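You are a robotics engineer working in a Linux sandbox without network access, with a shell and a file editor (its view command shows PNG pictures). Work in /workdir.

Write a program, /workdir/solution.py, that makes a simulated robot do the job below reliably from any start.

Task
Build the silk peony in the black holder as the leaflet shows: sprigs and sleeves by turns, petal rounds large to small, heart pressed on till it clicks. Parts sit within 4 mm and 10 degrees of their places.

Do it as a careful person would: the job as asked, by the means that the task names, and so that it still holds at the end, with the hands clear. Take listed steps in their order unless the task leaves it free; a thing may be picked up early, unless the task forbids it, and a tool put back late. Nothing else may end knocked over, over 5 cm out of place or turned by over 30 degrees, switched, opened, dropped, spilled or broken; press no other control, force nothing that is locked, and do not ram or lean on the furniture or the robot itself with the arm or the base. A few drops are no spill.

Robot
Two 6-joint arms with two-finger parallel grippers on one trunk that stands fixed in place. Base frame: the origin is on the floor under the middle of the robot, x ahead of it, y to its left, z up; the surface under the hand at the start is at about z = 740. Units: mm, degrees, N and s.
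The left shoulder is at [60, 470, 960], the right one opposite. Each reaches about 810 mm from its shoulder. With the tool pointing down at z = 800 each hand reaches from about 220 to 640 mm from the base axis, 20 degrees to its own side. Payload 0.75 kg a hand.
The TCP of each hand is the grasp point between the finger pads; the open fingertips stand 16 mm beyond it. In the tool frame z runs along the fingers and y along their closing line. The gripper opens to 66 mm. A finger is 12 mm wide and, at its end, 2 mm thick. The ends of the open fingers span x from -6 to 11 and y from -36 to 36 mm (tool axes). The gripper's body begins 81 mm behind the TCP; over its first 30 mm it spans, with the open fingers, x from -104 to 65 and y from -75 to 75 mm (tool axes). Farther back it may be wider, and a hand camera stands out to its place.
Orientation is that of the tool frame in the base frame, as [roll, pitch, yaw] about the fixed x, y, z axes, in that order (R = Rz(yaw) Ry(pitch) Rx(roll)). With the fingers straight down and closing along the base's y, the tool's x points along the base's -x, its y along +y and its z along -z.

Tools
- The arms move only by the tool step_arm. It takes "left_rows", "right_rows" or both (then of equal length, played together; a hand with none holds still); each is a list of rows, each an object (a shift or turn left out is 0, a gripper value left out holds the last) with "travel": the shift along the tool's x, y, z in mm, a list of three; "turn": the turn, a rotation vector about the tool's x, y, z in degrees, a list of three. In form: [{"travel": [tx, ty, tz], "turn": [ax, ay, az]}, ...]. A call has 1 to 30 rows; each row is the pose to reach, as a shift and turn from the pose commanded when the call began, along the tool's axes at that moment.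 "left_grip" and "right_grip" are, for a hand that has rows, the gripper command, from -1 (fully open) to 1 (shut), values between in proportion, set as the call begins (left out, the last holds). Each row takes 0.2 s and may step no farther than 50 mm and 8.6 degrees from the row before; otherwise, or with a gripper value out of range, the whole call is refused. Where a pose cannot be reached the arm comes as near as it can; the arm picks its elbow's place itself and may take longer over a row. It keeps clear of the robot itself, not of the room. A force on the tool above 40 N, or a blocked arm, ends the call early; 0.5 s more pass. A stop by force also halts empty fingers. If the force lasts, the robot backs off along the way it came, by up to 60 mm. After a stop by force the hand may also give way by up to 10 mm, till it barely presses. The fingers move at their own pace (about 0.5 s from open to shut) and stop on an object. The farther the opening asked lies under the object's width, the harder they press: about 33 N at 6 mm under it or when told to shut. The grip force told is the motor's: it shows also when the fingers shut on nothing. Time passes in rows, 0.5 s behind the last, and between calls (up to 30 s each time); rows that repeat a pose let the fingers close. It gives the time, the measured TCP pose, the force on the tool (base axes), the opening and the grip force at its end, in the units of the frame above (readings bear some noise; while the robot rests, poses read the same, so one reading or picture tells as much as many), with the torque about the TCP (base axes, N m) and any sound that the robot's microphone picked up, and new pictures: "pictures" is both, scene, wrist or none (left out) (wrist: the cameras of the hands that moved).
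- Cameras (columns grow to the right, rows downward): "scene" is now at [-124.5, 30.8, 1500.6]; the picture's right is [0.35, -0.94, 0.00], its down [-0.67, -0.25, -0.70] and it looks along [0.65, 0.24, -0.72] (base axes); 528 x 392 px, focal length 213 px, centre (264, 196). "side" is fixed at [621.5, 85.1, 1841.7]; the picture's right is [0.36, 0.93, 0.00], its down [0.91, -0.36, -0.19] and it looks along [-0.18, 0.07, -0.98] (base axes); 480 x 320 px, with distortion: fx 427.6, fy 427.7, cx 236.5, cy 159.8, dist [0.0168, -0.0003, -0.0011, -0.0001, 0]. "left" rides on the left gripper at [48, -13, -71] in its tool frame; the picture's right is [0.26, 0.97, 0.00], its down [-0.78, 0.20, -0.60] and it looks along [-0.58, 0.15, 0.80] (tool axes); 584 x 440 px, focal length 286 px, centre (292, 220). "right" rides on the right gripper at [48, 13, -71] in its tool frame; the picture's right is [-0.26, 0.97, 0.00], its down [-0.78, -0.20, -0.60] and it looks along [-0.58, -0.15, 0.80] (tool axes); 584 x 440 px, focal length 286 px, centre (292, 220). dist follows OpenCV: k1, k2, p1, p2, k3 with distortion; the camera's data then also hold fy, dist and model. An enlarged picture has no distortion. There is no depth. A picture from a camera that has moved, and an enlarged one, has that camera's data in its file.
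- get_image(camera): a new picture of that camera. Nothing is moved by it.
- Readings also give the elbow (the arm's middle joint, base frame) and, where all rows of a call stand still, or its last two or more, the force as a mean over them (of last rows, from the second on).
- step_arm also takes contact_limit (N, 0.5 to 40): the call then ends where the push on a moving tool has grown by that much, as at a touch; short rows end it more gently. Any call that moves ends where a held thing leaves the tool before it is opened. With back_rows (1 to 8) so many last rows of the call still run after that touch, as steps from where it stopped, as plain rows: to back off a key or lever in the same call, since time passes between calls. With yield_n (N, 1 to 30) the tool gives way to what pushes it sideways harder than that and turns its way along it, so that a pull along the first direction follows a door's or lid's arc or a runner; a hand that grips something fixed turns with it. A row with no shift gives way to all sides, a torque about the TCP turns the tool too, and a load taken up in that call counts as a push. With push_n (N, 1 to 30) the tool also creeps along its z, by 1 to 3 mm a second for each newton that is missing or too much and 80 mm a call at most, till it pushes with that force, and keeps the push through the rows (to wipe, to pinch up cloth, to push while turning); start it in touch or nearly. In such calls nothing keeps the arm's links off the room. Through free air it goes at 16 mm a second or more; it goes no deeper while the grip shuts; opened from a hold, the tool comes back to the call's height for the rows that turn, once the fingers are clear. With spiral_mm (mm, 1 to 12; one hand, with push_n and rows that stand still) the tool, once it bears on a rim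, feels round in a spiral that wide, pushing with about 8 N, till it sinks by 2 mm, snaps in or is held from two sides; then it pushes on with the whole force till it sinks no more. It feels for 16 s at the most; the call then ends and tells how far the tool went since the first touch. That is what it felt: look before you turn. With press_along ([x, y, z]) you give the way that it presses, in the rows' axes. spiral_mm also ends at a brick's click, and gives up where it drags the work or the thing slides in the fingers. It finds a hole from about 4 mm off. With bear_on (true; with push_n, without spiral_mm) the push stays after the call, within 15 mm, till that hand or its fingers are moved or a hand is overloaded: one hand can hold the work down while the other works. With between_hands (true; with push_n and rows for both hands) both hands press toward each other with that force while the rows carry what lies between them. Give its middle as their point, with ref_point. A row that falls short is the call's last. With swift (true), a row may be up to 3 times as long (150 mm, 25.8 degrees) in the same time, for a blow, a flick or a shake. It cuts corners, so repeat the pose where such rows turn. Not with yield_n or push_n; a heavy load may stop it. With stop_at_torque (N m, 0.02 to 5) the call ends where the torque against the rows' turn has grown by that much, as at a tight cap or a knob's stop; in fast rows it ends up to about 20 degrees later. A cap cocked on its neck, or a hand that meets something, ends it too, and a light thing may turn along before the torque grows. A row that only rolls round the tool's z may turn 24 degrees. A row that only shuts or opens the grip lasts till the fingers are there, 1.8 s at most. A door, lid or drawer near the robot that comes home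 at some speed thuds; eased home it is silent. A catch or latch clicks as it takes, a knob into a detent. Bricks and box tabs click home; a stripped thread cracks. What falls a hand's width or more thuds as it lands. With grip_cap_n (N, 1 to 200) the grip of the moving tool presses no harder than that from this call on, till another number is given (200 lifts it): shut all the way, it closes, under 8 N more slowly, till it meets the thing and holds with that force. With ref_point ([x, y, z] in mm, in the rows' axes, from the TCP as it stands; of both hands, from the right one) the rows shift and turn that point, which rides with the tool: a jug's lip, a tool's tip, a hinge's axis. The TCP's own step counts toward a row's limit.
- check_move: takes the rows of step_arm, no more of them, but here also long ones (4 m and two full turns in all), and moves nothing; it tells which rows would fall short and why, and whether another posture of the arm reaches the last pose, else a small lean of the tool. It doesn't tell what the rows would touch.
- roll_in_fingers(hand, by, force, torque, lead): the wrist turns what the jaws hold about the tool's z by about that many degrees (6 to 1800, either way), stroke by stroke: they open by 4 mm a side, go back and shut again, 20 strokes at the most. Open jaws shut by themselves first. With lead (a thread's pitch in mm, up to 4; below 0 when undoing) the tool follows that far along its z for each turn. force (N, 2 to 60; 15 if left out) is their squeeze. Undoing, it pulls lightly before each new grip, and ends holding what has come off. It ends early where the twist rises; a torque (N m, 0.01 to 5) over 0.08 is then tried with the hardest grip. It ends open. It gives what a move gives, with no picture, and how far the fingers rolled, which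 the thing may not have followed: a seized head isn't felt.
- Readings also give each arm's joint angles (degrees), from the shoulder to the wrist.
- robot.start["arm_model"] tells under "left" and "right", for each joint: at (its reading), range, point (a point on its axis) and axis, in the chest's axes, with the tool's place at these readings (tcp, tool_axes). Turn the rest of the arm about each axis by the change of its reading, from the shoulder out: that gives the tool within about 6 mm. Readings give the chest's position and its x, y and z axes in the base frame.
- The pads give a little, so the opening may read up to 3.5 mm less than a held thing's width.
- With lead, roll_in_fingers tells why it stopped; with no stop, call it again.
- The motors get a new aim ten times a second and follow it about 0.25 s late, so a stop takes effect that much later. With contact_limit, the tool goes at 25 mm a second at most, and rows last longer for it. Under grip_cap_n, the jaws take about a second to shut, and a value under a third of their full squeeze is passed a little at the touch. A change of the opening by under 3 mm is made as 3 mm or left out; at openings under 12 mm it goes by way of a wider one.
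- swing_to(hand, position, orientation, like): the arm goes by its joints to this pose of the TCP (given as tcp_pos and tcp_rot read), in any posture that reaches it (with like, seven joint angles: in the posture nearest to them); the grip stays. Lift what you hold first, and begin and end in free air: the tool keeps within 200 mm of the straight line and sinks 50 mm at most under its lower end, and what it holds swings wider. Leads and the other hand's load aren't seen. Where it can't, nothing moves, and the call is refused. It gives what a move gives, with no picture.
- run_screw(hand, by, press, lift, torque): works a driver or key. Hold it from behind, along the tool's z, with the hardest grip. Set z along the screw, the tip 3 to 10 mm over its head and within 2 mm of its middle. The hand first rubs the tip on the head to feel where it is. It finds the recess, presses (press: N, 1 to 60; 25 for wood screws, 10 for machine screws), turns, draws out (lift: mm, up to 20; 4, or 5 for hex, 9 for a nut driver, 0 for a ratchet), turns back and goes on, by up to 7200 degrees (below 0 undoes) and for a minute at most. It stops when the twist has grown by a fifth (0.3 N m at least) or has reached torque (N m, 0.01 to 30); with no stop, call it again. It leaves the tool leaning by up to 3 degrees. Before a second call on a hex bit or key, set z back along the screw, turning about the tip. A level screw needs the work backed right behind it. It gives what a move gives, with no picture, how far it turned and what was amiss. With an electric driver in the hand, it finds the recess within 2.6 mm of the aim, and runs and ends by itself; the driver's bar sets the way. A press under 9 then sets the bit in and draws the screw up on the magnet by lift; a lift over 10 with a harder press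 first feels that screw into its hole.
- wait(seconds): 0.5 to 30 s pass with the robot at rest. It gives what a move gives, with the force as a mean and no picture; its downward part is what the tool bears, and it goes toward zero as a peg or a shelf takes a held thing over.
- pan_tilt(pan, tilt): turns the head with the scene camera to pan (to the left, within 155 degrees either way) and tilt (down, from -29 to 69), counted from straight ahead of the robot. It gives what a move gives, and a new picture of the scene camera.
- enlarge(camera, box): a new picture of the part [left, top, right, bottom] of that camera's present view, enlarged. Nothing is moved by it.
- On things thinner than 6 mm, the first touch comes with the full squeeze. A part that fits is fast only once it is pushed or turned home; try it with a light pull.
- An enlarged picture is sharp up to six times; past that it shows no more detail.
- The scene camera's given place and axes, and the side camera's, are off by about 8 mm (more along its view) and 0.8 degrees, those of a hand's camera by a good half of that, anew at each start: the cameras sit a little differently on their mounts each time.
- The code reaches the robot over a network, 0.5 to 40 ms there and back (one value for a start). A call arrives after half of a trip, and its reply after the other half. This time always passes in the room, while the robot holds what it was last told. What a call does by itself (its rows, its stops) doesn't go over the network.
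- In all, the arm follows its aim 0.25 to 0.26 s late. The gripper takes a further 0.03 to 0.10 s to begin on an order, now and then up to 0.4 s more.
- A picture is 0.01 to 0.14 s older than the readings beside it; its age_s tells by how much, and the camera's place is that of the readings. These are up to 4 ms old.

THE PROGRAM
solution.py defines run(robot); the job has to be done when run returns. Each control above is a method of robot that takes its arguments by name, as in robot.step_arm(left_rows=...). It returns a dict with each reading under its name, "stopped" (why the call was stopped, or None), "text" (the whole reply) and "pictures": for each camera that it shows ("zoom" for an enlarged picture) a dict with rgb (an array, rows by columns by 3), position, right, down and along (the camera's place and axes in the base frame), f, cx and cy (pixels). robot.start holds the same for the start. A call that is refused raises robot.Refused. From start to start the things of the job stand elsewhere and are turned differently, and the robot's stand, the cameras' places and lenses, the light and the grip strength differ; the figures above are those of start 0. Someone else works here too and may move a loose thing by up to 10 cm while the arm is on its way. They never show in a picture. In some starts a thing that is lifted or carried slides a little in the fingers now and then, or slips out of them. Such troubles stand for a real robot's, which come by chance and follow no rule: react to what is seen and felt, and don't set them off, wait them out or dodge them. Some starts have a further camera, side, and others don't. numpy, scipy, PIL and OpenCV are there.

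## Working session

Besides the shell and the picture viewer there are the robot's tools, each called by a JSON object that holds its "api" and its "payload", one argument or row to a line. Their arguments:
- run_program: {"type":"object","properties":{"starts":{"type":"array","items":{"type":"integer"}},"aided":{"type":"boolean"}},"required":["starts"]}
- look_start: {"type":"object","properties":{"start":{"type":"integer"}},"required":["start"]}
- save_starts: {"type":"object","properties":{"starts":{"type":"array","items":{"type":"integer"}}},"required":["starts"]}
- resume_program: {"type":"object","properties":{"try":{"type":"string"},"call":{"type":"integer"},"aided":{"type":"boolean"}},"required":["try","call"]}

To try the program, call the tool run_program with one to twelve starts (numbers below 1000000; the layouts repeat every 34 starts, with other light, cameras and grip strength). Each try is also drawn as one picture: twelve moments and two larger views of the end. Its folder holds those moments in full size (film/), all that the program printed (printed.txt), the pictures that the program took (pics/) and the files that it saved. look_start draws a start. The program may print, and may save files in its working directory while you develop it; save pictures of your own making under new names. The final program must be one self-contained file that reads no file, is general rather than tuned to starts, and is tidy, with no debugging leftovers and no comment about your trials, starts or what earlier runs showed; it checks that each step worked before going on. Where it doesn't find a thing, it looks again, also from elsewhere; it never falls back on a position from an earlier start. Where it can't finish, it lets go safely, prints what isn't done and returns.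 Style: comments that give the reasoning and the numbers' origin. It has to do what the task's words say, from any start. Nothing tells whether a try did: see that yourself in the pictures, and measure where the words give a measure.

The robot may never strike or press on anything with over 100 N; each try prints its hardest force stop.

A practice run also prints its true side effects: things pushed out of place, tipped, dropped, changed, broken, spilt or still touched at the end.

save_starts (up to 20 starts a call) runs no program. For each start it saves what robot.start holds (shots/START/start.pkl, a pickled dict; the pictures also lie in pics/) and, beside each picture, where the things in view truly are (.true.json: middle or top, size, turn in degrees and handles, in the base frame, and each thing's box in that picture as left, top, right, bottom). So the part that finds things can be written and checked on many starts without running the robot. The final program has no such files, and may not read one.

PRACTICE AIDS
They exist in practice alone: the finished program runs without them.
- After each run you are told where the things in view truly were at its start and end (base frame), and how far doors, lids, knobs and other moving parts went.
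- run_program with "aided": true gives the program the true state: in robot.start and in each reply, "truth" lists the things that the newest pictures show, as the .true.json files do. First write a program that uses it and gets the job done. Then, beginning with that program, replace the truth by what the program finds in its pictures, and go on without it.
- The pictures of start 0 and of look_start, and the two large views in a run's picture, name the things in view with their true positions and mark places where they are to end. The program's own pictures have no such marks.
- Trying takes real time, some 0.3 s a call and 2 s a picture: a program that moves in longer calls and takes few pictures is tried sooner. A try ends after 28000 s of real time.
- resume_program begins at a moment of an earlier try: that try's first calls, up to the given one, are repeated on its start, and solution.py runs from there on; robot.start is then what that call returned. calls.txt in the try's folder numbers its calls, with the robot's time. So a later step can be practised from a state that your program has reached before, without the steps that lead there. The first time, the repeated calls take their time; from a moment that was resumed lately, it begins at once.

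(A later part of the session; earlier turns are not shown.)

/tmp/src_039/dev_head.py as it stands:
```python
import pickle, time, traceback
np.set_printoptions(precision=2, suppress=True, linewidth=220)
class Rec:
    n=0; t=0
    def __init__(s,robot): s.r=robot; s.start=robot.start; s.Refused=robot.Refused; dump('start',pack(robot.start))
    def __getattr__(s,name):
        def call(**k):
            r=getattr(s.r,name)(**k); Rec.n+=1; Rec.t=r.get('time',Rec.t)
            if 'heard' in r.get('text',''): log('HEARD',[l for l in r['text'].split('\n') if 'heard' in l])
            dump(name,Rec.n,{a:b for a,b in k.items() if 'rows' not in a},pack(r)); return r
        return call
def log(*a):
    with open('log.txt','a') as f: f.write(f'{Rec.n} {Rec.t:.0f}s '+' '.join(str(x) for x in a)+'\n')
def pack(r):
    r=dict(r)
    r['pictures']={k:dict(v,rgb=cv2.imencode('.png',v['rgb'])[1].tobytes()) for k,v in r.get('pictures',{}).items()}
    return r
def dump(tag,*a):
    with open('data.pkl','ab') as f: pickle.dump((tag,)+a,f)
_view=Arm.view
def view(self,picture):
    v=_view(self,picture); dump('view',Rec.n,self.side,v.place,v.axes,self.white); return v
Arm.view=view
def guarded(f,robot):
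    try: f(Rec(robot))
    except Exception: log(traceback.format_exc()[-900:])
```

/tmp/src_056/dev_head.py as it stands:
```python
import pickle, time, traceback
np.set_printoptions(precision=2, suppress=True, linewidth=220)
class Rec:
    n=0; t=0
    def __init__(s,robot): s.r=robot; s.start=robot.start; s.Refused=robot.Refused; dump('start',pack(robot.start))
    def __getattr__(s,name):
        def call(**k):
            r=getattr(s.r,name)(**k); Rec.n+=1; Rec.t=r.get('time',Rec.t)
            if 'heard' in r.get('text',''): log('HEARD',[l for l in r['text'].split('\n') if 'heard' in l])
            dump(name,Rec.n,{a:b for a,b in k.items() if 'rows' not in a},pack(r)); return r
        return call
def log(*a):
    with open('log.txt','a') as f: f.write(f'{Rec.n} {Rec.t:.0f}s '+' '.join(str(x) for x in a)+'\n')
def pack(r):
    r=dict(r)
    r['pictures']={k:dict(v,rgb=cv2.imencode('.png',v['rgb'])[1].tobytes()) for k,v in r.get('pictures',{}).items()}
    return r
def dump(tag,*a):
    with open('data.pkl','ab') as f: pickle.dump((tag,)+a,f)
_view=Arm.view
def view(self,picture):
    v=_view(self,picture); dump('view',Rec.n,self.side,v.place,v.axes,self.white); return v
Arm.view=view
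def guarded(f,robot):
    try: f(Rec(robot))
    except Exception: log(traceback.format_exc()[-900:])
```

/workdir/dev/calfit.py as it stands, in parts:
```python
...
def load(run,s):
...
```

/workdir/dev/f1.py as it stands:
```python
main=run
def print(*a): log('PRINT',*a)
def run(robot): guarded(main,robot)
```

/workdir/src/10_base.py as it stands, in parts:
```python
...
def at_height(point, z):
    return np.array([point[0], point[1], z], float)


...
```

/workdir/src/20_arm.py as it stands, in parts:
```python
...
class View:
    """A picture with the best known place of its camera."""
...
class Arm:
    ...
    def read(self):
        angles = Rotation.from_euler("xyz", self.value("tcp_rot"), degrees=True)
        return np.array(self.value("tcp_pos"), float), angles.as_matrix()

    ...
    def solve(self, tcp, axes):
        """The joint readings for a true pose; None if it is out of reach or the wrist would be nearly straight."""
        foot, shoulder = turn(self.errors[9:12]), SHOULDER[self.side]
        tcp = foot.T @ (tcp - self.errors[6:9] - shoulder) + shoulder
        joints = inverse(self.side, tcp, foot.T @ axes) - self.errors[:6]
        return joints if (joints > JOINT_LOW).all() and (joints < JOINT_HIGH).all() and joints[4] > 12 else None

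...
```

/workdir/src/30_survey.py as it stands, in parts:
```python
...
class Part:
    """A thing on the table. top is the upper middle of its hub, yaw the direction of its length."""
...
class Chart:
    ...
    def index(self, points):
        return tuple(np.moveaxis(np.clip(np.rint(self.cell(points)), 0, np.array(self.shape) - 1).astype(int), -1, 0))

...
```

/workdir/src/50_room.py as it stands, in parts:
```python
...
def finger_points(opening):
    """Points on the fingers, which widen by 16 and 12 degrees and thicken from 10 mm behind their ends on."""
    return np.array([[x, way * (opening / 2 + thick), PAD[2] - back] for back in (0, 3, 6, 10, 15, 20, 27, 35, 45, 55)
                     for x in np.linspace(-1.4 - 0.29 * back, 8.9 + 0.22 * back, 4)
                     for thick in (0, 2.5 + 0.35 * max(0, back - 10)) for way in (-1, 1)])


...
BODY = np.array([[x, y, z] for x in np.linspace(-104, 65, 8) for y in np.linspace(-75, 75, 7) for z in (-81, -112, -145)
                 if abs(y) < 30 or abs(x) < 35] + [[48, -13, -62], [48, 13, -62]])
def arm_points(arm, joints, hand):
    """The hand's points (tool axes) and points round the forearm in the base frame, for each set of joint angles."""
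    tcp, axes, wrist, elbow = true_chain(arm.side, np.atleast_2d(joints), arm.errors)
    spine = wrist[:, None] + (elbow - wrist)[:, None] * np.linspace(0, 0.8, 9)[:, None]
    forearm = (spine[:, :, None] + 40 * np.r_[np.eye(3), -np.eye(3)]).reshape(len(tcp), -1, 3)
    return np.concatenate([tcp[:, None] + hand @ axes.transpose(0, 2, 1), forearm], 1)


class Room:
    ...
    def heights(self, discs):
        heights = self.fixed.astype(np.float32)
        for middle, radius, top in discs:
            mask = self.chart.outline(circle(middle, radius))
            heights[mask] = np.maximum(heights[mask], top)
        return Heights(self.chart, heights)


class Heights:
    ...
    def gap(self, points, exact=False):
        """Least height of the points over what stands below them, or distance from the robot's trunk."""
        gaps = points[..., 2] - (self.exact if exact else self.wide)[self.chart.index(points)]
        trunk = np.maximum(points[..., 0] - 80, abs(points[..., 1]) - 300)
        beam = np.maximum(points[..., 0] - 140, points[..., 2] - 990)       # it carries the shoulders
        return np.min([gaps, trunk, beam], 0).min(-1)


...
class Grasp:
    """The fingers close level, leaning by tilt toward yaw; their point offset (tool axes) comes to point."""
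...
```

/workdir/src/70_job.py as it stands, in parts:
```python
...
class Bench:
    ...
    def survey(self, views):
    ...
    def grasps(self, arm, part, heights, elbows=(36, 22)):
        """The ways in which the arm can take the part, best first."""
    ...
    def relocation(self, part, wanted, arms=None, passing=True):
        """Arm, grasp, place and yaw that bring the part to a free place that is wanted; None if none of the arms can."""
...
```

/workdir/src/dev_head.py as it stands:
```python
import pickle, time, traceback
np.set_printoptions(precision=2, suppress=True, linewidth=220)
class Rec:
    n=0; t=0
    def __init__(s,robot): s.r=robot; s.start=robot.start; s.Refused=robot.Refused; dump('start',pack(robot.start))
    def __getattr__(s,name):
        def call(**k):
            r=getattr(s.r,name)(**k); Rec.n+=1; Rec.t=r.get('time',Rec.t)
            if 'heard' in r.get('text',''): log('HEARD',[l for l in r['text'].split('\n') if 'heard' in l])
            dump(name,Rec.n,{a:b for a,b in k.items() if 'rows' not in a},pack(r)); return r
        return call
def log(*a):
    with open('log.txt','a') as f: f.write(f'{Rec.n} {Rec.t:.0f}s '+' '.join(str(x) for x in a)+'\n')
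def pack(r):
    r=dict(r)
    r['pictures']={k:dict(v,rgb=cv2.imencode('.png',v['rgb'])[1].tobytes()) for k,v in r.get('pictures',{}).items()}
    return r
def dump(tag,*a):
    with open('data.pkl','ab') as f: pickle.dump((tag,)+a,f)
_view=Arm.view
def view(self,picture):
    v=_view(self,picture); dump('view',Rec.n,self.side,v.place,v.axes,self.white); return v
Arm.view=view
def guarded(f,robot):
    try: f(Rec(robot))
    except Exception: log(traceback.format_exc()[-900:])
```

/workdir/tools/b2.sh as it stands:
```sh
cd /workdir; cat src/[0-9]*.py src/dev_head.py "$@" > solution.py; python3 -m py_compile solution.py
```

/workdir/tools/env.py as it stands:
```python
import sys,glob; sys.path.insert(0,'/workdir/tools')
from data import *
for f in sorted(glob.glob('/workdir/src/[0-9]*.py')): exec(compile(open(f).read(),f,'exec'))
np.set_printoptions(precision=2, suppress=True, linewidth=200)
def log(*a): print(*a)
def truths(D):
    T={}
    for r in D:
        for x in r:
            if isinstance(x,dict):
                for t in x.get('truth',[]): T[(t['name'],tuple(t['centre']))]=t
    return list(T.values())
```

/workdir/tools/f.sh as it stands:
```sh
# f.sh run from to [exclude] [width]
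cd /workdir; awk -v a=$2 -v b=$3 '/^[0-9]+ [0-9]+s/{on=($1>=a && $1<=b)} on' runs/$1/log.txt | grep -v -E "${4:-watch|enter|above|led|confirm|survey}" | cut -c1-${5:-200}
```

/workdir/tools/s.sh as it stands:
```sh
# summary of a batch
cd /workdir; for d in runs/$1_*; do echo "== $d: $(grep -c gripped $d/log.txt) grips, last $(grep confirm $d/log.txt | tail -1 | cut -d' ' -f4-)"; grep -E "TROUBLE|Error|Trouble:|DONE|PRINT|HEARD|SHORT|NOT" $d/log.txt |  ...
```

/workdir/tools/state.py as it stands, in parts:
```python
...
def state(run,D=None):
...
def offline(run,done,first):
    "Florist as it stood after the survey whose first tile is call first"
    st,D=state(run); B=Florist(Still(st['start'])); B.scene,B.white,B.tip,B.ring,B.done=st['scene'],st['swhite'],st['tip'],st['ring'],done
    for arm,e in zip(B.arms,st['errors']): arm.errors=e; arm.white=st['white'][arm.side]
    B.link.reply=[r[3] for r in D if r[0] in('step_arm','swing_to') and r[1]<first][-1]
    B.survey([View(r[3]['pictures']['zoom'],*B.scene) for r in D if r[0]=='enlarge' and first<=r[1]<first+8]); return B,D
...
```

```bash
cd /workdir && sh tools/f.sh 079_start290 724 790 'watch|enter|above|led|confirm|travel' 220 | head -20; cat > /tmp/a290.py <<'E'
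exec(open('/workdir/tools/state.py').read().split("if sys.argv[0]")[0])
def log(*a): pass
D=load('079_start290'); first=[r[1] for r in D if r[0]=='enlarge' and r[2]['camera']=='scene' and r[1]>724]; print(first[:12])
B,D=offline('079_start290',7,first[2])
print([(str(p),p.top.round().tolist()) for p in B.parts], B.tip)
p=Part('calyx',[478,22,752]); B.parts+= [p,Part('holder',at_height(B.tip,780))]
B.survey([View(r[3]['pictures']['zoom'],*B.scene) for r in D if r[0]=='enlarge' and first[2]<=r[1]<first[2]+8])
for m in (0,-5,-10,-15,-20):
    B.margin=m; H=B.heights(p)
    print(m,[[(round(g.yaw),g.tilt) for g in itertools.islice(B.grasps(arm,p,H),4)] for arm in B.arms], B.relocation(p,B.threading_grasp) is not None)
E
python3 /tmp/a290.py
```

```text
724 1024s HEARD ['heard: thud']
724 1024s SHORT 15 []
724 1024s TROUBLE the left arm stopped short: stopped in row 14 (left hand): the held thing left the tool; the commanded pose is now the measured one
739 1032s survey [('112 mm petal round', [423.0, 236.0, 747.0]), ('122 mm petal round', [628.0, 399.0, 747.0]), ('98 mm petal round', [391.0, 406.0, 747.0]), ('56 mm petal round', [576.0, 266.0, 747.0]), ('42 mm petal ro
742 1040s search [('112 mm petal round', [423.0, 237.0, 748.0]), ('56 mm petal round', [574.0, 267.0, 748.0])]
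744 1044s search [('56 mm petal round', [576.0, 267.0, 748.0]), ('112 mm petal round', [423.0, 236.0, 748.0]), ('70 mm petal round', [498.0, 145.0, 748.0]), ('42 mm petal round', [602.0, 178.0, 748.0])]
746 1048s search []
748 1054s search [('112 mm petal round', [424.0, 237.0, 748.0]), ('70 mm petal round', [498.0, 147.0, 748.0]), ('84 mm petal round', [603.0, 178.0, 748.0]), ('stamen', [561.0, -67.0, 747.0])]
750 1058s search [('56 mm petal round', [576.0, 267.0, 748.0]), ('70 mm petal round', [500.0, 144.0, 748.0]), ('84 mm petal round', [604.0, 178.0, 748.0]), ('112 mm petal round', [424.0, 236.0, 748.0]), ('98 mm petal rou
752 1064s search [('112 mm petal round', [424.0, 236.0, 748.0]), ('122 mm petal round', [625.0, 396.0, 748.0])]
754 1067s search [('112 mm petal round', [422.0, 236.0, 748.0]), ('98 mm petal round', [390.0, 404.0, 748.0])]
758 1077s search [('42 mm petal round', [490.0, -80.0, 748.0]), ('84 mm petal round', [600.0, 174.0, 748.0]), ('stamen', [559.0, -79.0, 747.0]), ('calyx', [482.0, 22.0, 752.0])]
759 1081s TROUBLE the calyx cannot be reached
773 1085s survey [('112 mm petal round', [423.0, 236.0, 747.0]), ('122 mm petal round', [628.0, 399.0, 747.0]), ('98 mm petal round', [390.0, 406.0, 747.0]), ('56 mm petal round', [576.0, 266.0, 747.0]), ('42 mm petal ro
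773 1085s TROUBLE the calyx cannot be reached
787 1091s survey [('112 mm petal round', [423.0, 236.0, 747.0]), ('122 mm petal round', [628.0, 399.0, 747.0]), ('98 mm petal round', [391.0, 406.0, 747.0]), ('56 mm petal round', [576.0, 266.0, 747.0]), ('42 mm petal ro
787 1091s TROUBLE the calyx cannot be reached
[730, 731, 732, 733, 734, 735, 736, 737, 738, 739, 764, 765]
[('112 mm petal round', [424.0, 236.0, 748.0]), ('122 mm petal round', [628.0, 399.0, 748.0]), ('98 mm petal round', [391.0, 406.0, 748.0]), ('56 mm petal round', [576.0, 266.0, 748.0]), ('42 mm petal round', [491.0, -80.0, 748.0]), ('stamen', [560.0, -76.0, 747.0]), ('heart', [462.0, -363.0, 756.0])] [410.4   69.04 986.  ]
0 [[], []] False
-5 [[], []] False
-10 [[], []] False
-15 [[], []] False
-20 [[], []] False
```

```bash
cd /workdir && cat >> /tmp/a290.py <<'E'
import collections
B.margin=0; H=B.heights(p); print(H.exact[H.chart.index(p.top)], B.room.fixed[H.chart.index(p.top)])
for arm in B.arms:
  rows=[]
  for yaw in range(-180,180,15):
    for tilt in (-25,-12,0,10,18,24,30,34,40,43,49,55):
        g=Grasp(p,yaw,tilt); j=arm.solve(g.tcp,g.axes)
        if j is None: continue
        f=H.gap(g.tcp + finger_points(g.opening + 1) @ g.axes.T, exact=True)
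        b=H.gap(arm_points(arm, j, BODY))[0]
        rows.append((min(f+8,b),arm.side,yaw,tilt,j.round(),round(f,1),round(b,1)))
  for r in sorted(rows,key=lambda r:-r[0])[:6]: print(*r[1:])
E
python3 /tmp/a290.py | tail -14
```

```text
-20 [[], []] False
740.0 740.0
left -75 10 [ 45.  63.  42.   5.  67. -31.] -136.7 -91.7
left -105 55 [  31.   62.   62.   66.   60. -112.] -137.8 -125.5
left -105 43 [ 34.  60.  59.  50.  58. -98.] -137.5 -151.0
left -90 10 [ 45.  65.  38.   7.  71. -47.] -136.7 -154.7
left 75 -12 [ 43.  66.  38.  11.  72. 115.] -136.7 -155.2
left -105 49 [  33.   61.   61.   58.   58. -105.] -137.7 -155.4
right 105 49 [ 39.  68.  46.  50.  58. -94.] -129.9 -7.5
right 105 43 [ 40.  68.  43.  42.  59. -87.] -130.5 -6.5
right 105 40 [ 41.  68.  41.  37.  60. -83.] -130.8 -22.1
right 90 55 [  40.   60.   67.   71.   41. -107.] -132.2 -9.9
right 90 49 [ 41.  60.  64.  59.  40. -95.] -132.5 -7.5
right 90 43 [ 42.  60.  61.  46.  41. -82.] -132.8 -39.5
```

```bash
cd /workdir && sh tools/b2.sh dev/f1.py && (OMP_NUM_THREADS=1 nohup sh -c 'for n in 0 1 2 3 4 5 6 7 8 9 10 11 12 13 14 15 16 17 18 19 21 22 28 31 32; do timeout 400 python3 -W ignore tools/dry.py $n; done' > /tmp/dry.txt 2>&1 &)
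```

```text
(no output)
```

{"api": "run_program", "payload": {
  "starts": [295,296,297,298,299,300,301,302,303,304,305,322]
}}

```text
start 295: the program ran to its end; ended at 1684 s after 1231 calls; force stops 0; side effects: none; picture: runs/087_start295/film.png
truly, at the start (base frame, mm): stem holder middle [505.0, 105.0, 760.0], turned -100.0 degrees; flower stem middle [326.0, 201.0, 757.0], turned -179.0 degrees; leaf sprig middle [376.0, -182.0, 746.0], turned -96.0 degrees; stem sleeve middle [418.0, 81.0, 751.0], turned -54.0 degrees; leaf sprig middle [473.0, -124.0, 746.0], turned -90.0 degrees; stem sleeve middle [326.0, 61.0, 751.0], turned 1.0 degrees; leaf sprig middle [600.0, -145.0, 746.0], turned -64.0 degrees; stem sleeve middle [337.0, -328.0, 751.0], turned -154.0 degrees; calyx middle [405.0, -103.0, 746.0], turned 19.0 degrees; petal round middle [612.0, 434.0, 747.0], turned -128.0 degrees; petal round middle [440.0, 260.0, 751.0], turned -89.0 degrees; petal round middle [427.0, 413.0, 754.0], turned 146.0 degrees; petal round middle [609.0, 231.0, 754.0], turned -95.0 degrees; petal round middle [591.0, -20.0, 753.0], turned -173.0 degrees; petal round middle [390.0, 23.0, 752.0], turned 172.0 degrees; petal round middle [498.0, -3.0, 750.0], turned 79.0 degrees
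truly, at the end (base frame, mm): stem holder middle [505.0, 105.0, 760.0], turned -100.0 degrees; flower stem middle [505.0, 105.0, 868.0], turned -75.0 degrees; leaf sprig middle [505.0, 105.0, 849.0], turned -162.0 degrees; stem sleeve middle [505.0, 106.0, 863.0], turned -79.0 degrees; leaf sprig middle [505.0, 105.0, 818.0], turned -34.0 degrees; stem sleeve middle [505.0, 106.0, 832.0], turned 49.0 degrees; leaf sprig middle [505.0, 105.0, 879.0], turned -124.0 degrees; stem sleeve middle [505.0, 105.0, 893.0], turned -68.0 degrees; calyx middle [505.0, 105.0, 910.0], turned 35.0 degrees; petal round middle [504.0, 106.0, 923.0], turned 170.0 degrees; petal round middle [505.0, 105.0, 935.0], turned -83.0 degrees; petal round middle [505.0, 105.0, 945.0], turned 147.0 degrees; petal round middle [505.0, 105.0, 953.0], turned -81.0 degrees; petal round middle [505.0, 105.0, 959.0], turned -60.0 degrees; petal round middle [505.0, 105.0, 965.0], turned 146.0 degrees; petal round middle [505.0, 105.0, 971.0], turned 20.0 degrees

start 296: the program ran to its end; ended at 1499 s after 1072 calls; force stops 0; side effects: none; picture: runs/087_start296/film.png
truly, at the start (base frame, mm): stem holder middle [520.0, 218.0, 760.0], turned -84.0 degrees; flower stem middle [339.0, 312.0, 757.0], turned 174.0 degrees; leaf sprig middle [443.0, -95.0, 746.0], turned -90.0 degrees; stem sleeve middle [352.0, 58.0, 759.0], turned -175.0 degrees; leaf sprig middle [516.0, -69.0, 746.0], turned -92.0 degrees; stem sleeve middle [306.0, 74.0, 751.0], turned 94.0 degrees; leaf sprig middle [633.0, -80.0, 746.0], turned -99.0 degrees; stem sleeve middle [390.0, -220.0, 751.0], turned -106.0 degrees; calyx middle [427.0, 27.0, 746.0], turned -109.0 degrees; petal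 round middle [558.0, 555.0, 747.0], turned -90.0 degrees; petal round middle [474.0, 367.0, 751.0], turned -64.0 degrees; petal round middle [418.0, 592.0, 754.0], turned -146.0 degrees; petal round middle [648.0, 313.0, 754.0], turned 75.0 degrees; petal round middle [649.0, 113.0, 753.0], turned 62.0 degrees; petal round middle [438.0, 105.0, 752.0], turned 116.0 degrees; petal round middle [544.0, 119.0, 750.0], turned 88.0 degrees
truly, at the end (base frame, mm): stem holder middle [520.0, 218.0, 760.0], turned -84.0 degrees; flower stem middle [520.0, 218.0, 868.0], turned -67.0 degrees; leaf sprig middle [520.0, 218.0, 818.0], turned -67.0 degrees; stem sleeve middle [519.0, 218.0, 863.0], turned -142.0 degrees; leaf sprig middle [520.0, 218.0, 849.0], turned -3.0 degrees; stem sleeve middle [519.0, 218.0, 832.0], turned 125.0 degrees; leaf sprig middle [520.0, 218.0, 879.0], turned -123.0 degrees; stem sleeve middle [519.0, 219.0, 893.0], turned -62.0 degrees; calyx middle [520.0, 219.0, 910.0], turned -92.0 degrees; petal round middle [520.0, 218.0, 923.0], turned -127.0 degrees; petal round middle [520.0, 219.0, 935.0], turned -79.0 degrees; petal round middle [520.0, 219.0, 945.0], turned 179.0 degrees; petal round middle [520.0, 219.0, 953.0], turned 125.0 degrees; petal round middle [519.0, 219.0, 959.0], turned 64.0 degrees; petal round middle [519.0, 219.0, 965.0], turned 86.0 degrees; petal round middle [520.0, 218.0, 971.0], turned 85.0 degrees

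start 297: the program ran to its end; ended at 1889 s after 1373 calls; force stops 0; side effects: none; picture: runs/087_start297/film.png
truly, at the start (base frame, mm): stem holder middle [479.0, 44.0, 760.0], turned 54.0 degrees; flower stem middle [364.0, 86.0, 757.0], turned 174.0 degrees; leaf sprig middle [443.0, -295.0, 746.0], turned -90.0 degrees; stem sleeve middle [370.0, -128.0, 759.0], turned -61.0 degrees; leaf sprig middle [509.0, -330.0, 746.0], turned -78.0 degrees; stem sleeve middle [447.0, -145.0, 751.0], turned 47.0 degrees; leaf sprig middle [604.0, -294.0, 746.0], turned -82.0 degrees; stem sleeve middle [334.0, -465.0, 751.0], turned 172.0 degrees; calyx middle [538.0, -260.0, 746.0], turned -179.0 degrees; petal round middle [754.0, 391.0, 747.0], turned -39.0 degrees; petal round middle [489.0, 210.0, 751.0], turned 3.0 degrees; petal round middle [476.0, 350.0, 754.0], turned -35.0 degrees; petal round middle [617.0, 175.0, 754.0], turned -7.0 degrees; petal round middle [638.0, -84.0, 753.0], turned 6.0 degrees; petal round middle [442.0, -86.0, 752.0], turned 21.0 degrees; petal round middle [540.0, -77.0, 750.0], turned 36.0 degrees
truly, at the end (base frame, mm): stem holder middle [479.0, 44.0, 760.0], turned 54.0 degrees; flower stem middle [479.0, 44.0, 868.0], turned -85.0 degrees; leaf sprig middle [479.0, 43.0, 818.0], turned -75.0 degrees; stem sleeve middle [479.0, 44.0, 832.0], turned -51.0 degrees; leaf sprig middle [479.0, 43.0, 849.0], turned 169.0 degrees; stem sleeve middle [479.0, 44.0, 863.0], turned 44.0 degrees; leaf sprig middle [479.0, 43.0, 879.0], turned -118.0 degrees; stem sleeve middle [479.0, 43.0, 893.0], turned -67.0 degrees; calyx middle [479.0, 44.0, 910.0], turned -135.0 degrees; petal round middle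 [479.0, 44.0, 923.0], turned -102.0 degrees; petal round middle [479.0, 43.0, 935.0], turned 9.0 degrees; petal round middle [479.0, 43.0, 945.0], turned -29.0 degrees; petal round middle [479.0, 44.0, 953.0], turned -22.0 degrees; petal round middle [479.0, 44.0, 959.0], turned 47.0 degrees; petal round middle [479.0, 44.0, 965.0], turned 27.0 degrees; petal round middle [480.0, 44.0, 971.0], turned 50.0 degrees

start 298: the program ran to its end; ended at 1649 s after 1183 calls; force stops 0; side effects: none; picture: runs/087_start298/film.png
truly, at the start (base frame, mm): stem holder middle [482.0, 143.0, 760.0], turned 142.0 degrees; flower stem middle [343.0, 214.0, 757.0], turned -176.0 degrees; leaf sprig middle [453.0, -197.0, 746.0], turned -90.0 degrees; stem sleeve middle [416.0, 37.0, 751.0], turned 164.0 degrees; leaf sprig middle [517.0, -196.0, 746.0], turned -84.0 degrees; stem sleeve middle [381.0, -126.0, 745.0], turned 98.0 degrees; leaf sprig middle [611.0, -236.0, 746.0], turned -87.0 degrees; stem sleeve middle [458.0, -306.0, 751.0], turned 13.0 degrees; calyx middle [515.0, -328.0, 746.0], turned -9.0 degrees; petal round middle [703.0, 444.0, 747.0], turned -2.0 degrees; petal round middle [455.0, 328.0, 751.0], turned -3.0 degrees; petal round middle [492.0, 463.0, 754.0], turned -74.0 degrees; petal round middle [602.0, 305.0, 754.0], turned -173.0 degrees; petal round middle [612.0, -51.0, 753.0], turned -173.0 degrees; petal round middle [440.0, -44.0, 752.0], turned -98.0 degrees; petal round middle [518.0, -27.0, 750.0], turned 62.0 degrees
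truly, at the end (base frame, mm): stem holder middle [482.0, 143.0, 760.0], turned 142.0 degrees; flower stem middle [482.0, 142.0, 868.0], turned -78.0 degrees; leaf sprig middle [482.0, 142.0, 818.0], turned -41.0 degrees; leaf sprig middle [482.0, 142.0, 849.0], turned -160.0 degrees; stem sleeve middle [482.0, 143.0, 863.0], turned -45.0 degrees; leaf sprig middle [482.0, 142.0, 879.0], turned -119.0 degrees; stem sleeve middle [482.0, 142.0, 893.0], turned 29.0 degrees; calyx middle [482.0, 142.0, 910.0], turned 36.0 degrees; petal round middle [482.0, 142.0, 923.0], turned -40.0 degrees; petal round middle [482.0, 142.0, 935.0], turned -19.0 degrees; petal round middle [483.0, 142.0, 945.0], turned -109.0 degrees; petal round middle [482.0, 142.0, 953.0], turned 165.0 degrees; petal round middle [482.0, 142.0, 959.0], turned 166.0 degrees; petal round middle [482.0, 142.0, 965.0], turned -82.0 degrees; petal round middle [482.0, 142.0, 971.0], turned 65.0 degrees; stamen ring middle [482.0, 142.0, 976.0], turned 123.0 degrees

start 299: the program ran to its end; ended at 1486 s after 1150 calls; force stops 0; side effects: none; picture: runs/087_start299/film.png
truly, at the start (base frame, mm): stem holder middle [415.0, 90.0, 760.0], turned -119.0 degrees; flower stem middle [289.0, 149.0, 757.0], turned 173.0 degrees; leaf sprig middle [385.0, -286.0, 746.0], turned -97.0 degrees; stem sleeve middle [415.0, -29.0, 751.0], turned 8.0 degrees; leaf sprig middle [447.0, -248.0, 746.0], turned -88.0 degrees; stem sleeve middle [271.0, -176.0, 751.0], turned -146.0 degrees; leaf sprig middle [504.0, -279.0, 746.0], turned -93.0 degrees; stem sleeve middle [320.0, -363.0, 751.0], turned 113.0 degrees; calyx middle [555.0, -177.0, 746.0], turned 63.0 degrees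; petal round middle [664.0, 416.0, 747.0], turned -18.0 degrees; petal round middle [421.0, 241.0, 751.0], turned -88.0 degrees; petal round middle [508.0, 399.0, 754.0], turned -179.0 degrees; petal round middle [543.0, 174.0, 754.0], turned -3.0 degrees; petal round middle [555.0, 0.0, 753.0], turned 9.0 degrees; petal round middle [392.0, -116.0, 752.0], turned 67.0 degrees; petal round middle [521.0, -88.0, 750.0], turned 1.0 degrees
truly, at the end (base frame, mm): stem holder middle [415.0, 90.0, 760.0], turned -119.0 degrees; flower stem middle [415.0, 90.0, 868.0], turned -85.0 degrees; leaf sprig middle [415.0, 90.0, 849.0], turned -176.0 degrees; stem sleeve middle [415.0, 90.0, 863.0], turned -97.0 degrees; leaf sprig middle [415.0, 90.0, 818.0], turned -48.0 degrees; stem sleeve middle [415.0, 90.0, 832.0], turned -109.0 degrees; leaf sprig middle [415.0, 89.0, 879.0], turned -119.0 degrees; stem sleeve middle [415.0, 89.0, 893.0], turned 18.0 degrees; calyx middle [415.0, 90.0, 910.0], turned -12.0 degrees; petal round middle [415.0, 90.0, 923.0], turned -66.0 degrees; petal round middle [415.0, 90.0, 935.0], turned -106.0 degrees; petal round middle [415.0, 90.0, 945.0], turned 147.0 degrees; petal round middle [541.0, 76.0, 754.0], turned -7.0 degrees; petal round middle [526.0, 264.0, 753.0], turned 26.0 degrees; petal round middle [593.0, 317.0, 752.0], turned 113.0 degrees; petal round middle [521.0, -88.0, 750.0], turned 1.0 degrees

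start 300: the program ran to its end; ended at 1564 s after 1102 calls; force stops 0; side effects: none; picture: runs/087_start300/film.png
truly, at the start (base frame, mm): stem holder middle [595.0, 99.0, 760.0], turned -66.0 degrees; flower stem middle [358.0, 202.0, 757.0], turned 180.0 degrees; leaf sprig middle [412.0, -223.0, 746.0], turned 90.0 degrees; stem sleeve middle [440.0, 79.0, 751.0], turned 93.0 degrees; leaf sprig middle [473.0, -219.0, 746.0], turned 94.0 degrees; stem sleeve middle [327.0, -55.0, 751.0], turned 111.0 degrees; leaf sprig middle [636.0, -153.0, 746.0], turned -50.0 degrees; stem sleeve middle [330.0, -357.0, 751.0], turned 110.0 degrees; calyx middle [476.0, -206.0, 753.0], turned -37.0 degrees; petal round middle [752.0, 436.0, 747.0], turned 136.0 degrees; petal round middle [482.0, 285.0, 751.0], turned 132.0 degrees; petal round middle [476.0, 447.0, 754.0], turned 133.0 degrees; petal round middle [622.0, 271.0, 754.0], turned 100.0 degrees; petal round middle [627.0, -33.0, 753.0], turned 15.0 degrees; petal round middle [437.0, -62.0, 752.0], turned 61.0 degrees; petal round middle [527.0, -46.0, 750.0], turned -63.0 degrees
truly, at the end (base frame, mm): stem holder middle [595.0, 99.0, 760.0], turned -66.0 degrees; flower stem middle [595.0, 99.0, 868.0], turned -73.0 degrees; leaf sprig middle [595.0, 100.0, 818.0], turned 127.0 degrees; stem sleeve middle [595.0, 99.0, 832.0], turned 120.0 degrees; leaf sprig middle [595.0, 99.0, 849.0], turned 7.0 degrees; stem sleeve middle [594.0, 99.0, 863.0], turned 161.0 degrees; leaf sprig middle [595.0, 99.0, 879.0], turned -96.0 degrees; stem sleeve middle [594.0, 99.0, 893.0], turned -156.0 degrees; calyx middle [596.0, 99.0, 910.0], turned 5.0 degrees; petal round middle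 [595.0, 100.0, 923.0], turned 107.0 degrees; petal round middle [595.0, 100.0, 935.0], turned 133.0 degrees; petal round middle [595.0, 100.0, 945.0], turned 118.0 degrees; petal round middle [595.0, 100.0, 953.0], turned 80.0 degrees; petal round middle [595.0, 100.0, 959.0], turned 52.0 degrees; petal round middle [595.0, 100.0, 965.0], turned 75.0 degrees; petal round middle [595.0, 99.0, 971.0], turned -78.0 degrees

start 301: the program ran to its end; ended at 2404 s after 1808 calls; force stops 1, the hardest at 40 N; side effects: none; picture: runs/087_start301/film.png
truly, at the start (base frame, mm): stem holder middle [468.0, 80.0, 760.0], turned -95.0 degrees; flower stem middle [306.0, 141.0, 757.0], turned 180.0 degrees; leaf sprig middle [393.0, -245.0, 746.0], turned -90.0 degrees; stem sleeve middle [371.0, 5.0, 751.0], turned 175.0 degrees; leaf sprig middle [464.0, -259.0, 746.0], turned -81.0 degrees; stem sleeve middle [329.0, -215.0, 759.0], turned -152.0 degrees; leaf sprig middle [546.0, -289.0, 746.0], turned -72.0 degrees; stem sleeve middle [456.0, -361.0, 751.0], turned -15.0 degrees; calyx middle [305.0, -362.0, 746.0], turned -155.0 degrees; petal round middle [663.0, 378.0, 747.0], turned -50.0 degrees; petal round middle [423.0, 251.0, 751.0], turned -64.0 degrees; petal round middle [380.0, 411.0, 754.0], turned 64.0 degrees; petal round middle [580.0, 210.0, 754.0], turned -108.0 degrees; petal round middle [602.0, -22.0, 753.0], turned 77.0 degrees; petal round middle [404.0, -59.0, 752.0], turned 174.0 degrees; petal round middle [566.0, 78.0, 750.0], turned -149.0 degrees
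truly, at the end (base frame, mm): stem holder middle [468.0, 80.0, 760.0], turned -95.0 degrees; flower stem middle [468.0, 80.0, 868.0], turned -83.0 degrees; leaf sprig middle [469.0, 80.0, 818.0], turned -43.0 degrees; stem sleeve middle [468.0, 80.0, 832.0], turned -166.0 degrees; leaf sprig middle [468.0, 80.0, 849.0], turned -161.0 degrees; stem sleeve middle [468.0, 80.0, 863.0], turned -153.0 degrees; leaf sprig middle [469.0, 80.0, 879.0], turned 79.0 degrees; stem sleeve middle [468.0, 81.0, 893.0], turned 33.0 degrees; calyx middle [468.0, 81.0, 910.0], turned -130.0 degrees; petal round middle [468.0, 80.0, 923.0], turned -85.0 degrees; petal round middle [468.0, 81.0, 935.0], turned -64.0 degrees; petal round middle [468.0, 80.0, 945.0], turned 74.0 degrees; petal round middle [468.0, 80.0, 953.0], turned -106.0 degrees; petal round middle [468.0, 81.0, 959.0], turned 97.0 degrees; petal round middle [468.0, 80.0, 965.0], turned 134.0 degrees; petal round middle [468.0, 80.0, 971.0], turned -150.0 degrees

start 302: the program ran to its end; ended at 1465 s after 1030 calls; force stops 0; side effects: none; picture: runs/087_start302/film.png
truly, at the start (base frame, mm): stem holder middle [432.0, 204.0, 760.0], turned -14.0 degrees; flower stem middle [308.0, 229.0, 757.0], turned -170.0 degrees; leaf sprig middle [384.0, -97.0, 746.0], turned -102.0 degrees; stem sleeve middle [372.0, 120.0, 751.0], turned 94.0 degrees; leaf sprig middle [592.0, -160.0, 746.0], turned -73.0 degrees; leaf sprig middle [480.0, -190.0, 746.0], turned -108.0 degrees; stem sleeve middle [320.0, -251.0, 751.0], turned -148.0 degrees; calyx middle [554.0, 78.0, 746.0], turned 17.0 degrees; petal round middle [552.0, 513.0, 747.0], turned -17.0 degrees; petal round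 middle [425.0, 363.0, 751.0], turned -179.0 degrees; petal round middle [334.0, 508.0, 754.0], turned 159.0 degrees; petal round middle [560.0, 348.0, 754.0], turned -18.0 degrees; petal round middle [604.0, -14.0, 753.0], turned -34.0 degrees; petal round middle [393.0, 29.0, 752.0], turned 128.0 degrees; petal round middle [546.0, 144.0, 750.0], turned 71.0 degrees; stamen ring middle [517.0, -47.0, 748.0], turned -12.0 degrees
truly, at the end (base frame, mm): stem holder middle [432.0, 204.0, 760.0], turned -14.0 degrees; flower stem middle [432.0, 204.0, 868.0], turned -89.0 degrees; leaf sprig middle [432.0, 204.0, 818.0], turned -49.0 degrees; leaf sprig middle [433.0, 204.0, 879.0], turned 73.0 degrees; stem sleeve middle [432.0, 204.0, 863.0], turned 155.0 degrees; leaf sprig middle [432.0, 205.0, 849.0], turned 22.0 degrees; stem sleeve middle [432.0, 205.0, 893.0], turned -143.0 degrees; calyx middle [433.0, 204.0, 910.0], turned 90.0 degrees; petal round middle [432.0, 205.0, 923.0], turned -58.0 degrees; petal round middle [433.0, 205.0, 935.0], turned 173.0 degrees; petal round middle [432.0, 204.0, 945.0], turned 163.0 degrees; petal round middle [432.0, 205.0, 953.0], turned -41.0 degrees; petal round middle [432.0, 205.0, 959.0], turned -54.0 degrees; petal round middle [432.0, 204.0, 965.0], turned 145.0 degrees; petal round middle [432.0, 205.0, 971.0], turned 150.0 degrees; stamen ring middle [433.0, 204.0, 976.0], turned -6.0 degrees

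start 303: the program ran to its end; ended at 1660 s after 1174 calls; force stops 0; side effects: none; picture: runs/087_start303/film.png
truly, at the start (base frame, mm): stem holder middle [527.0, -9.0, 760.0], turned -177.0 degrees; flower stem middle [308.0, 52.0, 757.0], turned 180.0 degrees; leaf sprig middle [400.0, -384.0, 746.0], turned -93.0 degrees; stem sleeve middle [426.0, -136.0, 751.0], turned 28.0 degrees; leaf sprig middle [471.0, -333.0, 746.0], turned -86.0 degrees; stem sleeve middle [390.0, -185.0, 751.0], turned -13.0 degrees; leaf sprig middle [538.0, -371.0, 746.0], turned -94.0 degrees; stem sleeve middle [272.0, -476.0, 751.0], turned 77.0 degrees; calyx middle [658.0, -311.0, 746.0], turned -99.0 degrees; petal round middle [622.0, 317.0, 747.0], turned -150.0 degrees; petal round middle [422.0, 173.0, 751.0], turned -84.0 degrees; petal round middle [376.0, 307.0, 754.0], turned 79.0 degrees; petal round middle [557.0, 149.0, 754.0], turned -18.0 degrees; petal round middle [574.0, -180.0, 753.0], turned 3.0 degrees; petal round middle [424.0, -5.0, 752.0], turned 179.0 degrees; petal round middle [491.0, -118.0, 750.0], turned 93.0 degrees
truly, at the end (base frame, mm): stem holder middle [527.0, -9.0, 760.0], turned -177.0 degrees; flower stem middle [526.0, -9.0, 868.0], turned -86.0 degrees; leaf sprig middle [526.0, -9.0, 849.0], turned 177.0 degrees; stem sleeve middle [526.0, -10.0, 832.0], turned 23.0 degrees; leaf sprig middle [527.0, -9.0, 818.0], turned -44.0 degrees; stem sleeve middle [526.0, -9.0, 863.0], turned 18.0 degrees; leaf sprig middle [526.0, -9.0, 879.0], turned -96.0 degrees; stem sleeve middle [526.0, -9.0, 893.0], turned -134.0 degrees; calyx middle [527.0, -9.0, 910.0], turned -51.0 degrees; petal round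 middle [527.0, -9.0, 923.0], turned -161.0 degrees; petal round middle [526.0, -9.0, 935.0], turned -73.0 degrees; petal round middle [526.0, -9.0, 945.0], turned 107.0 degrees; petal round middle [526.0, -9.0, 953.0], turned -28.0 degrees; petal round middle [526.0, -9.0, 959.0], turned 39.0 degrees; petal round middle [526.0, -9.0, 965.0], turned 139.0 degrees; petal round middle [527.0, -9.0, 971.0], turned 106.0 degrees

start 304: the program ran to its end; ended at 1740 s after 1155 calls; force stops 0; side effects: none; picture: runs/087_start304/film.png
truly, at the start (base frame, mm): stem holder middle [487.0, -9.0, 760.0], turned 89.0 degrees; flower stem middle [306.0, 170.0, 757.0], turned -177.0 degrees; leaf sprig middle [377.0, -283.0, 746.0], turned -101.0 degrees; stem sleeve middle [267.0, 0.0, 751.0], turned 108.0 degrees; leaf sprig middle [455.0, -272.0, 746.0], turned -78.0 degrees; stem sleeve middle [315.0, -179.0, 759.0], turned 176.0 degrees; leaf sprig middle [577.0, -244.0, 746.0], turned 73.0 degrees; stem sleeve middle [314.0, -300.0, 759.0], turned -90.0 degrees; calyx middle [404.0, 84.0, 746.0], turned 11.0 degrees; petal round middle [499.0, 369.0, 747.0], turned -93.0 degrees; petal round middle [414.0, 178.0, 751.0], turned -1.0 degrees; petal round middle [368.0, 367.0, 754.0], turned -178.0 degrees; petal round middle [576.0, 117.0, 754.0], turned -19.0 degrees; petal round middle [593.0, -11.0, 753.0], turned 2.0 degrees; petal round middle [394.0, -124.0, 752.0], turned 171.0 degrees; petal round middle [469.0, -140.0, 750.0], turned -6.0 degrees
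truly, at the end (base frame, mm): stem holder middle [487.0, -9.0, 760.0], turned 89.0 degrees; flower stem middle [487.0, -9.0, 868.0], turned -87.0 degrees; leaf sprig middle [488.0, -9.0, 818.0], turned -54.0 degrees; stem sleeve middle [487.0, -9.0, 832.0], turned 154.0 degrees; leaf sprig middle [487.0, -9.0, 849.0], turned 9.0 degrees; stem sleeve middle [487.0, -10.0, 863.0], turned -166.0 degrees; leaf sprig middle [488.0, -10.0, 879.0], turned 72.0 degrees; stem sleeve middle [486.0, -9.0, 893.0], turned 78.0 degrees; calyx middle [487.0, -9.0, 910.0], turned 6.0 degrees; petal round middle [486.0, -9.0, 923.0], turned -100.0 degrees; petal round middle [486.0, -9.0, 935.0], turned 20.0 degrees; petal round middle [486.0, -9.0, 945.0], turned -178.0 degrees; petal round middle [486.0, -9.0, 953.0], turned -20.0 degrees; petal round middle [487.0, -9.0, 959.0], turned 102.0 degrees; petal round middle [487.0, -9.0, 965.0], turned 161.0 degrees; petal round middle [487.0, -9.0, 971.0], turned 80.0 degrees

start 305: the program ran to its end; ended at 1762 s after 1249 calls; force stops 0; side effects: none; picture: runs/087_start305/film.png
truly, at the start (base frame, mm): stem holder middle [546.0, 120.0, 760.0], turned -103.0 degrees; flower stem middle [353.0, 162.0, 757.0], turned -180.0 degrees; leaf sprig middle [443.0, -195.0, 746.0], turned -90.0 degrees; stem sleeve middle [385.0, 59.0, 751.0], turned -64.0 degrees; leaf sprig middle [507.0, -289.0, 746.0], turned -82.0 degrees; stem sleeve middle [521.0, -127.0, 751.0], turned -86.0 degrees; leaf sprig middle [650.0, -217.0, 746.0], turned -114.0 degrees; stem sleeve middle [415.0, -324.0, 751.0], turned 69.0 degrees; calyx middle [565.0, -158.0, 746.0], turned 85.0 degrees; petal round middle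 [587.0, 448.0, 747.0], turned 89.0 degrees; petal round middle [468.0, 284.0, 751.0], turned -75.0 degrees; petal round middle [415.0, 465.0, 754.0], turned -39.0 degrees; petal round middle [623.0, 266.0, 754.0], turned 167.0 degrees; petal round middle [642.0, -67.0, 753.0], turned -72.0 degrees; petal round middle [433.0, -43.0, 752.0], turned 2.0 degrees; petal round middle [431.0, 62.0, 750.0], turned 79.0 degrees
truly, at the end (base frame, mm): stem holder middle [546.0, 120.0, 760.0], turned -103.0 degrees; flower stem middle [546.0, 120.0, 868.0], turned -73.0 degrees; leaf sprig middle [546.0, 120.0, 818.0], turned -44.0 degrees; leaf sprig middle [546.0, 120.0, 849.0], turned -174.0 degrees; stem sleeve middle [546.0, 121.0, 863.0], turned -59.0 degrees; leaf sprig middle [547.0, 120.0, 879.0], turned -102.0 degrees; stem sleeve middle [545.0, 121.0, 893.0], turned 116.0 degrees; calyx middle [546.0, 120.0, 910.0], turned 104.0 degrees; petal round middle [546.0, 121.0, 923.0], turned 72.0 degrees; petal round middle [545.0, 121.0, 935.0], turned -58.0 degrees; petal round middle [546.0, 121.0, 945.0], turned -46.0 degrees; petal round middle [546.0, 121.0, 953.0], turned 152.0 degrees; petal round middle [546.0, 121.0, 959.0], turned -41.0 degrees; petal round middle [546.0, 121.0, 965.0], turned -6.0 degrees; petal round middle [547.0, 120.0, 971.0], turned 72.0 degrees; stamen ring middle [546.0, 121.0, 976.0], turned -59.0 degrees

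start 322: the program ran to its end; ended at 1700 s after 1243 calls; force stops 0; side effects: none; picture: runs/087_start322/film.png
truly, at the start (base frame, mm): stem holder middle [451.0, 61.0, 760.0], turned -61.0 degrees; flower stem middle [306.0, 150.0, 757.0], turned 174.0 degrees; leaf sprig middle [392.0, -250.0, 746.0], turned 80.0 degrees; stem sleeve middle [297.0, 2.0, 751.0], turned 8.0 degrees; leaf sprig middle [467.0, -282.0, 746.0], turned -86.0 degrees; stem sleeve middle [275.0, -113.0, 751.0], turned 128.0 degrees; leaf sprig middle [545.0, -311.0, 746.0], turned -68.0 degrees; stem sleeve middle [260.0, -372.0, 751.0], turned 135.0 degrees; calyx middle [624.0, -171.0, 746.0], turned -131.0 degrees; petal round middle [584.0, 436.0, 747.0], turned -36.0 degrees; petal round middle [418.0, 214.0, 751.0], turned 164.0 degrees; petal round middle [388.0, 387.0, 754.0], turned 41.0 degrees; petal round middle [565.0, 243.0, 754.0], turned -161.0 degrees; petal round middle [601.0, -39.0, 753.0], turned 5.0 degrees; petal round middle [394.0, -76.0, 752.0], turned 15.0 degrees; petal round middle [481.0, -125.0, 750.0], turned 30.0 degrees
truly, at the end (base frame, mm): stem holder middle [451.0, 61.0, 760.0], turned -61.0 degrees; flower stem middle [451.0, 62.0, 868.0], turned -86.0 degrees; leaf sprig middle [451.0, 62.0, 818.0], turned 102.0 degrees; stem sleeve middle [451.0, 62.0, 832.0], turned 22.0 degrees; leaf sprig middle [451.0, 62.0, 849.0], turned 151.0 degrees; stem sleeve middle [450.0, 62.0, 863.0], turned 166.0 degrees; leaf sprig middle [450.0, 62.0, 879.0], turned 26.0 degrees; stem sleeve middle [450.0, 61.0, 893.0], turned 64.0 degrees; calyx middle [451.0, 61.0, 910.0], turned -112.0 degrees; petal round middle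 [450.0, 61.0, 923.0], turned -73.0 degrees; petal round middle [451.0, 62.0, 935.0], turned 154.0 degrees; petal round middle [451.0, 61.0, 945.0], turned 38.0 degrees; petal round middle [451.0, 61.0, 953.0], turned 176.0 degrees; petal round middle [451.0, 61.0, 959.0], turned 16.0 degrees; petal round middle [450.0, 62.0, 965.0], turned 21.0 degrees; petal round middle [450.0, 61.0, 971.0], turned -52.0 degrees
```

```bash
cd /workdir; cut -c1-130 /tmp/dry.txt; sh tools/s.sh 087 5 130 | grep -v HEARD
```

```text
0 ok takes 25 draws 0 blocked ['42 mm', '70 mm'] troubles [] tilt>33: 3 31s
1 ok takes 26 draws 1 blocked ['70 mm'] troubles [] tilt>33: 2 62s
2 ok takes 26 draws 0 blocked [] troubles [] tilt>33: 16 149s
3 ok takes 24 draws 0 blocked [] troubles [] tilt>33: 3 60s
4 ok takes 29 draws 0 blocked ['42 mm', 'sleev', 'sprig'] troubles [] tilt>33: 2 87s
5 ok takes 25 draws 0 blocked [] troubles [] tilt>33: 0 32s
6 ok takes 25 draws 0 blocked ['70 mm', 'stame'] troubles [] tilt>33: 1 33s
7 ok takes 28 draws 0 blocked ['70 mm', '84 mm'] troubles [] tilt>33: 2 50s
8 ok takes 27 draws 1 blocked ['70 mm', 'sleev'] troubles [] tilt>33: 2 38s
9 ok takes 23 draws 1 blocked ['70 mm'] troubles [] tilt>33: 2 27s
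10 ok takes 24 draws 1 blocked ['70 mm'] troubles [] tilt>33: 5 31s
11 ok takes 29 draws 0 blocked ['70 mm', 'sleev', 'sprig'] troubles [] tilt>33: 4 58s
12 ok takes 24 draws 1 blocked ['70 mm'] troubles [] tilt>33: 3 29s
13 ok takes 25 draws 0 blocked ['70 mm'] troubles [] tilt>33: 10 35s
14 ok takes 32 draws 0 blocked ['70 mm', 'sprig'] troubles [] tilt>33: 17 74s
15 ok takes 25 draws 0 blocked ['sprig'] troubles [] tilt>33: 3 35s
16 ok takes 27 draws 1 blocked ['70 mm', 'stame'] troubles [] tilt>33: 2 39s
17 ok takes 25 draws 0 blocked [] troubles [] tilt>33: 15 28s
18 ok takes 30 draws 0 blocked ['70 mm', 'sprig'] troubles [] tilt>33: 5 57s
19 ok takes 24 draws 1 blocked ['70 mm', 'sleev', 'stame'] troubles [] tilt>33: 4 32s
21 ok takes 25 draws 1 blocked ['70 mm', 'stame'] troubles [] tilt>33: 3 31s
22 ok takes 25 draws 1 blocked ['70 mm', '84 mm'] troubles [] tilt>33: 4 29s
28 ok takes 25 draws 1 blocked ['70 mm', 'sprig'] troubles [] tilt>33: 16 33s
31 ok takes 26 draws 0 blocked [] troubles [] tilt>33: 16 31s
32 ok takes 25 draws 1 blocked ['70 mm'] troubles [] tilt>33: 15 34s
== runs/087_start295: 24 grips, last ('heart', 0) 19.5
662 929s SHORT 3 []
662 929s TROUBLE the left arm stopped short: stopped in row 3 (left hand): the held thing left the tool; the commanded pose is now
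1064 1474s TROUBLE the 42 mm petal round is not where it was, or stands on its head
1231 1684s PRINT The peony is built, and its heart has clicked home.
== runs/087_start296: 22 grips, last ('heart', 0) 19.0
1072 1499s PRINT The peony is built, and its heart has clicked home.
== runs/087_start297: 30 grips, last ('heart', 0) 21.0
1059 1478s TROUBLE the underside of the 56 mm petal round is not in sight
1084 1513s TROUBLE the underside of the 56 mm petal round is not in sight
1373 1889s PRINT The peony is built, and its heart has clicked home.
== runs/087_start298: 26 grips, last ('heart', 0) 20.0
1183 1649s PRINT The peony is built, and its heart has clicked home.
== runs/087_start299: 20 grips, last ('round', 98) 13.0
1071 1421s TROUBLE the 84 mm petal round is not where it was, or stands on its head
1092 1439s TROUBLE the 84 mm petal round is not where it was, or stands on its head
1113 1458s TROUBLE the 84 mm petal round is not where it was, or stands on its head
1134 1476s TROUBLE the 84 mm petal round is not where it was, or stands on its head
1150 1485s PRINT Not finished: the 84 mm petal round is not where it was, or stands on its head. Still to go on: 84 mm petal round
== runs/087_start300: 24 grips, last ('heart', 0) 19.0
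330 476s TROUBLE the sprig is not where it was, or stands on its head
1102 1564s PRINT The peony is built, and its heart has clicked home.
== runs/087_start301: 33 grips, last ('heart', 0) 21.5
1545 2107s TROUBLE the heart did not click
1643 2211s TROUBLE the heart did not click
1725 2305s TROUBLE the heart did not go in
1808 2404s PRINT The peony is built, and its heart has clicked home.
== runs/087_start302: 21 grips, last ('heart', 0) 19.5
296 439s TROUBLE the sprig is not where it was, or stands on its head
1030 1465s PRINT The peony is built, and its heart has clicked home.
== runs/087_start303: 26 grips, last ('heart', 0) 19.0
153 231s TROUBLE the sprig is not where it was, or stands on its head
1174 1660s PRINT The peony is built, and its heart has clicked home.
== runs/087_start304: 25 grips, last ('heart', 0) 19.0
715 1105s TROUBLE the 112 mm petal round did not go in
1155 1740s PRINT The peony is built, and its heart has clicked home.
== runs/087_start305: 27 grips, last ('heart', 0) 19.0
1249 1762s PRINT The peony is built, and its heart has clicked home.
== runs/087_start322: 27 grips, last ('heart', 0) 19.0
627 896s SHORT 13 []
627 896s TROUBLE the right arm stopped short: stopped in row 13 (right hand): the held thing left the tool; the commanded pose is 
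1243 1700s PRINT The peony is built, and its heart has clicked home.
```

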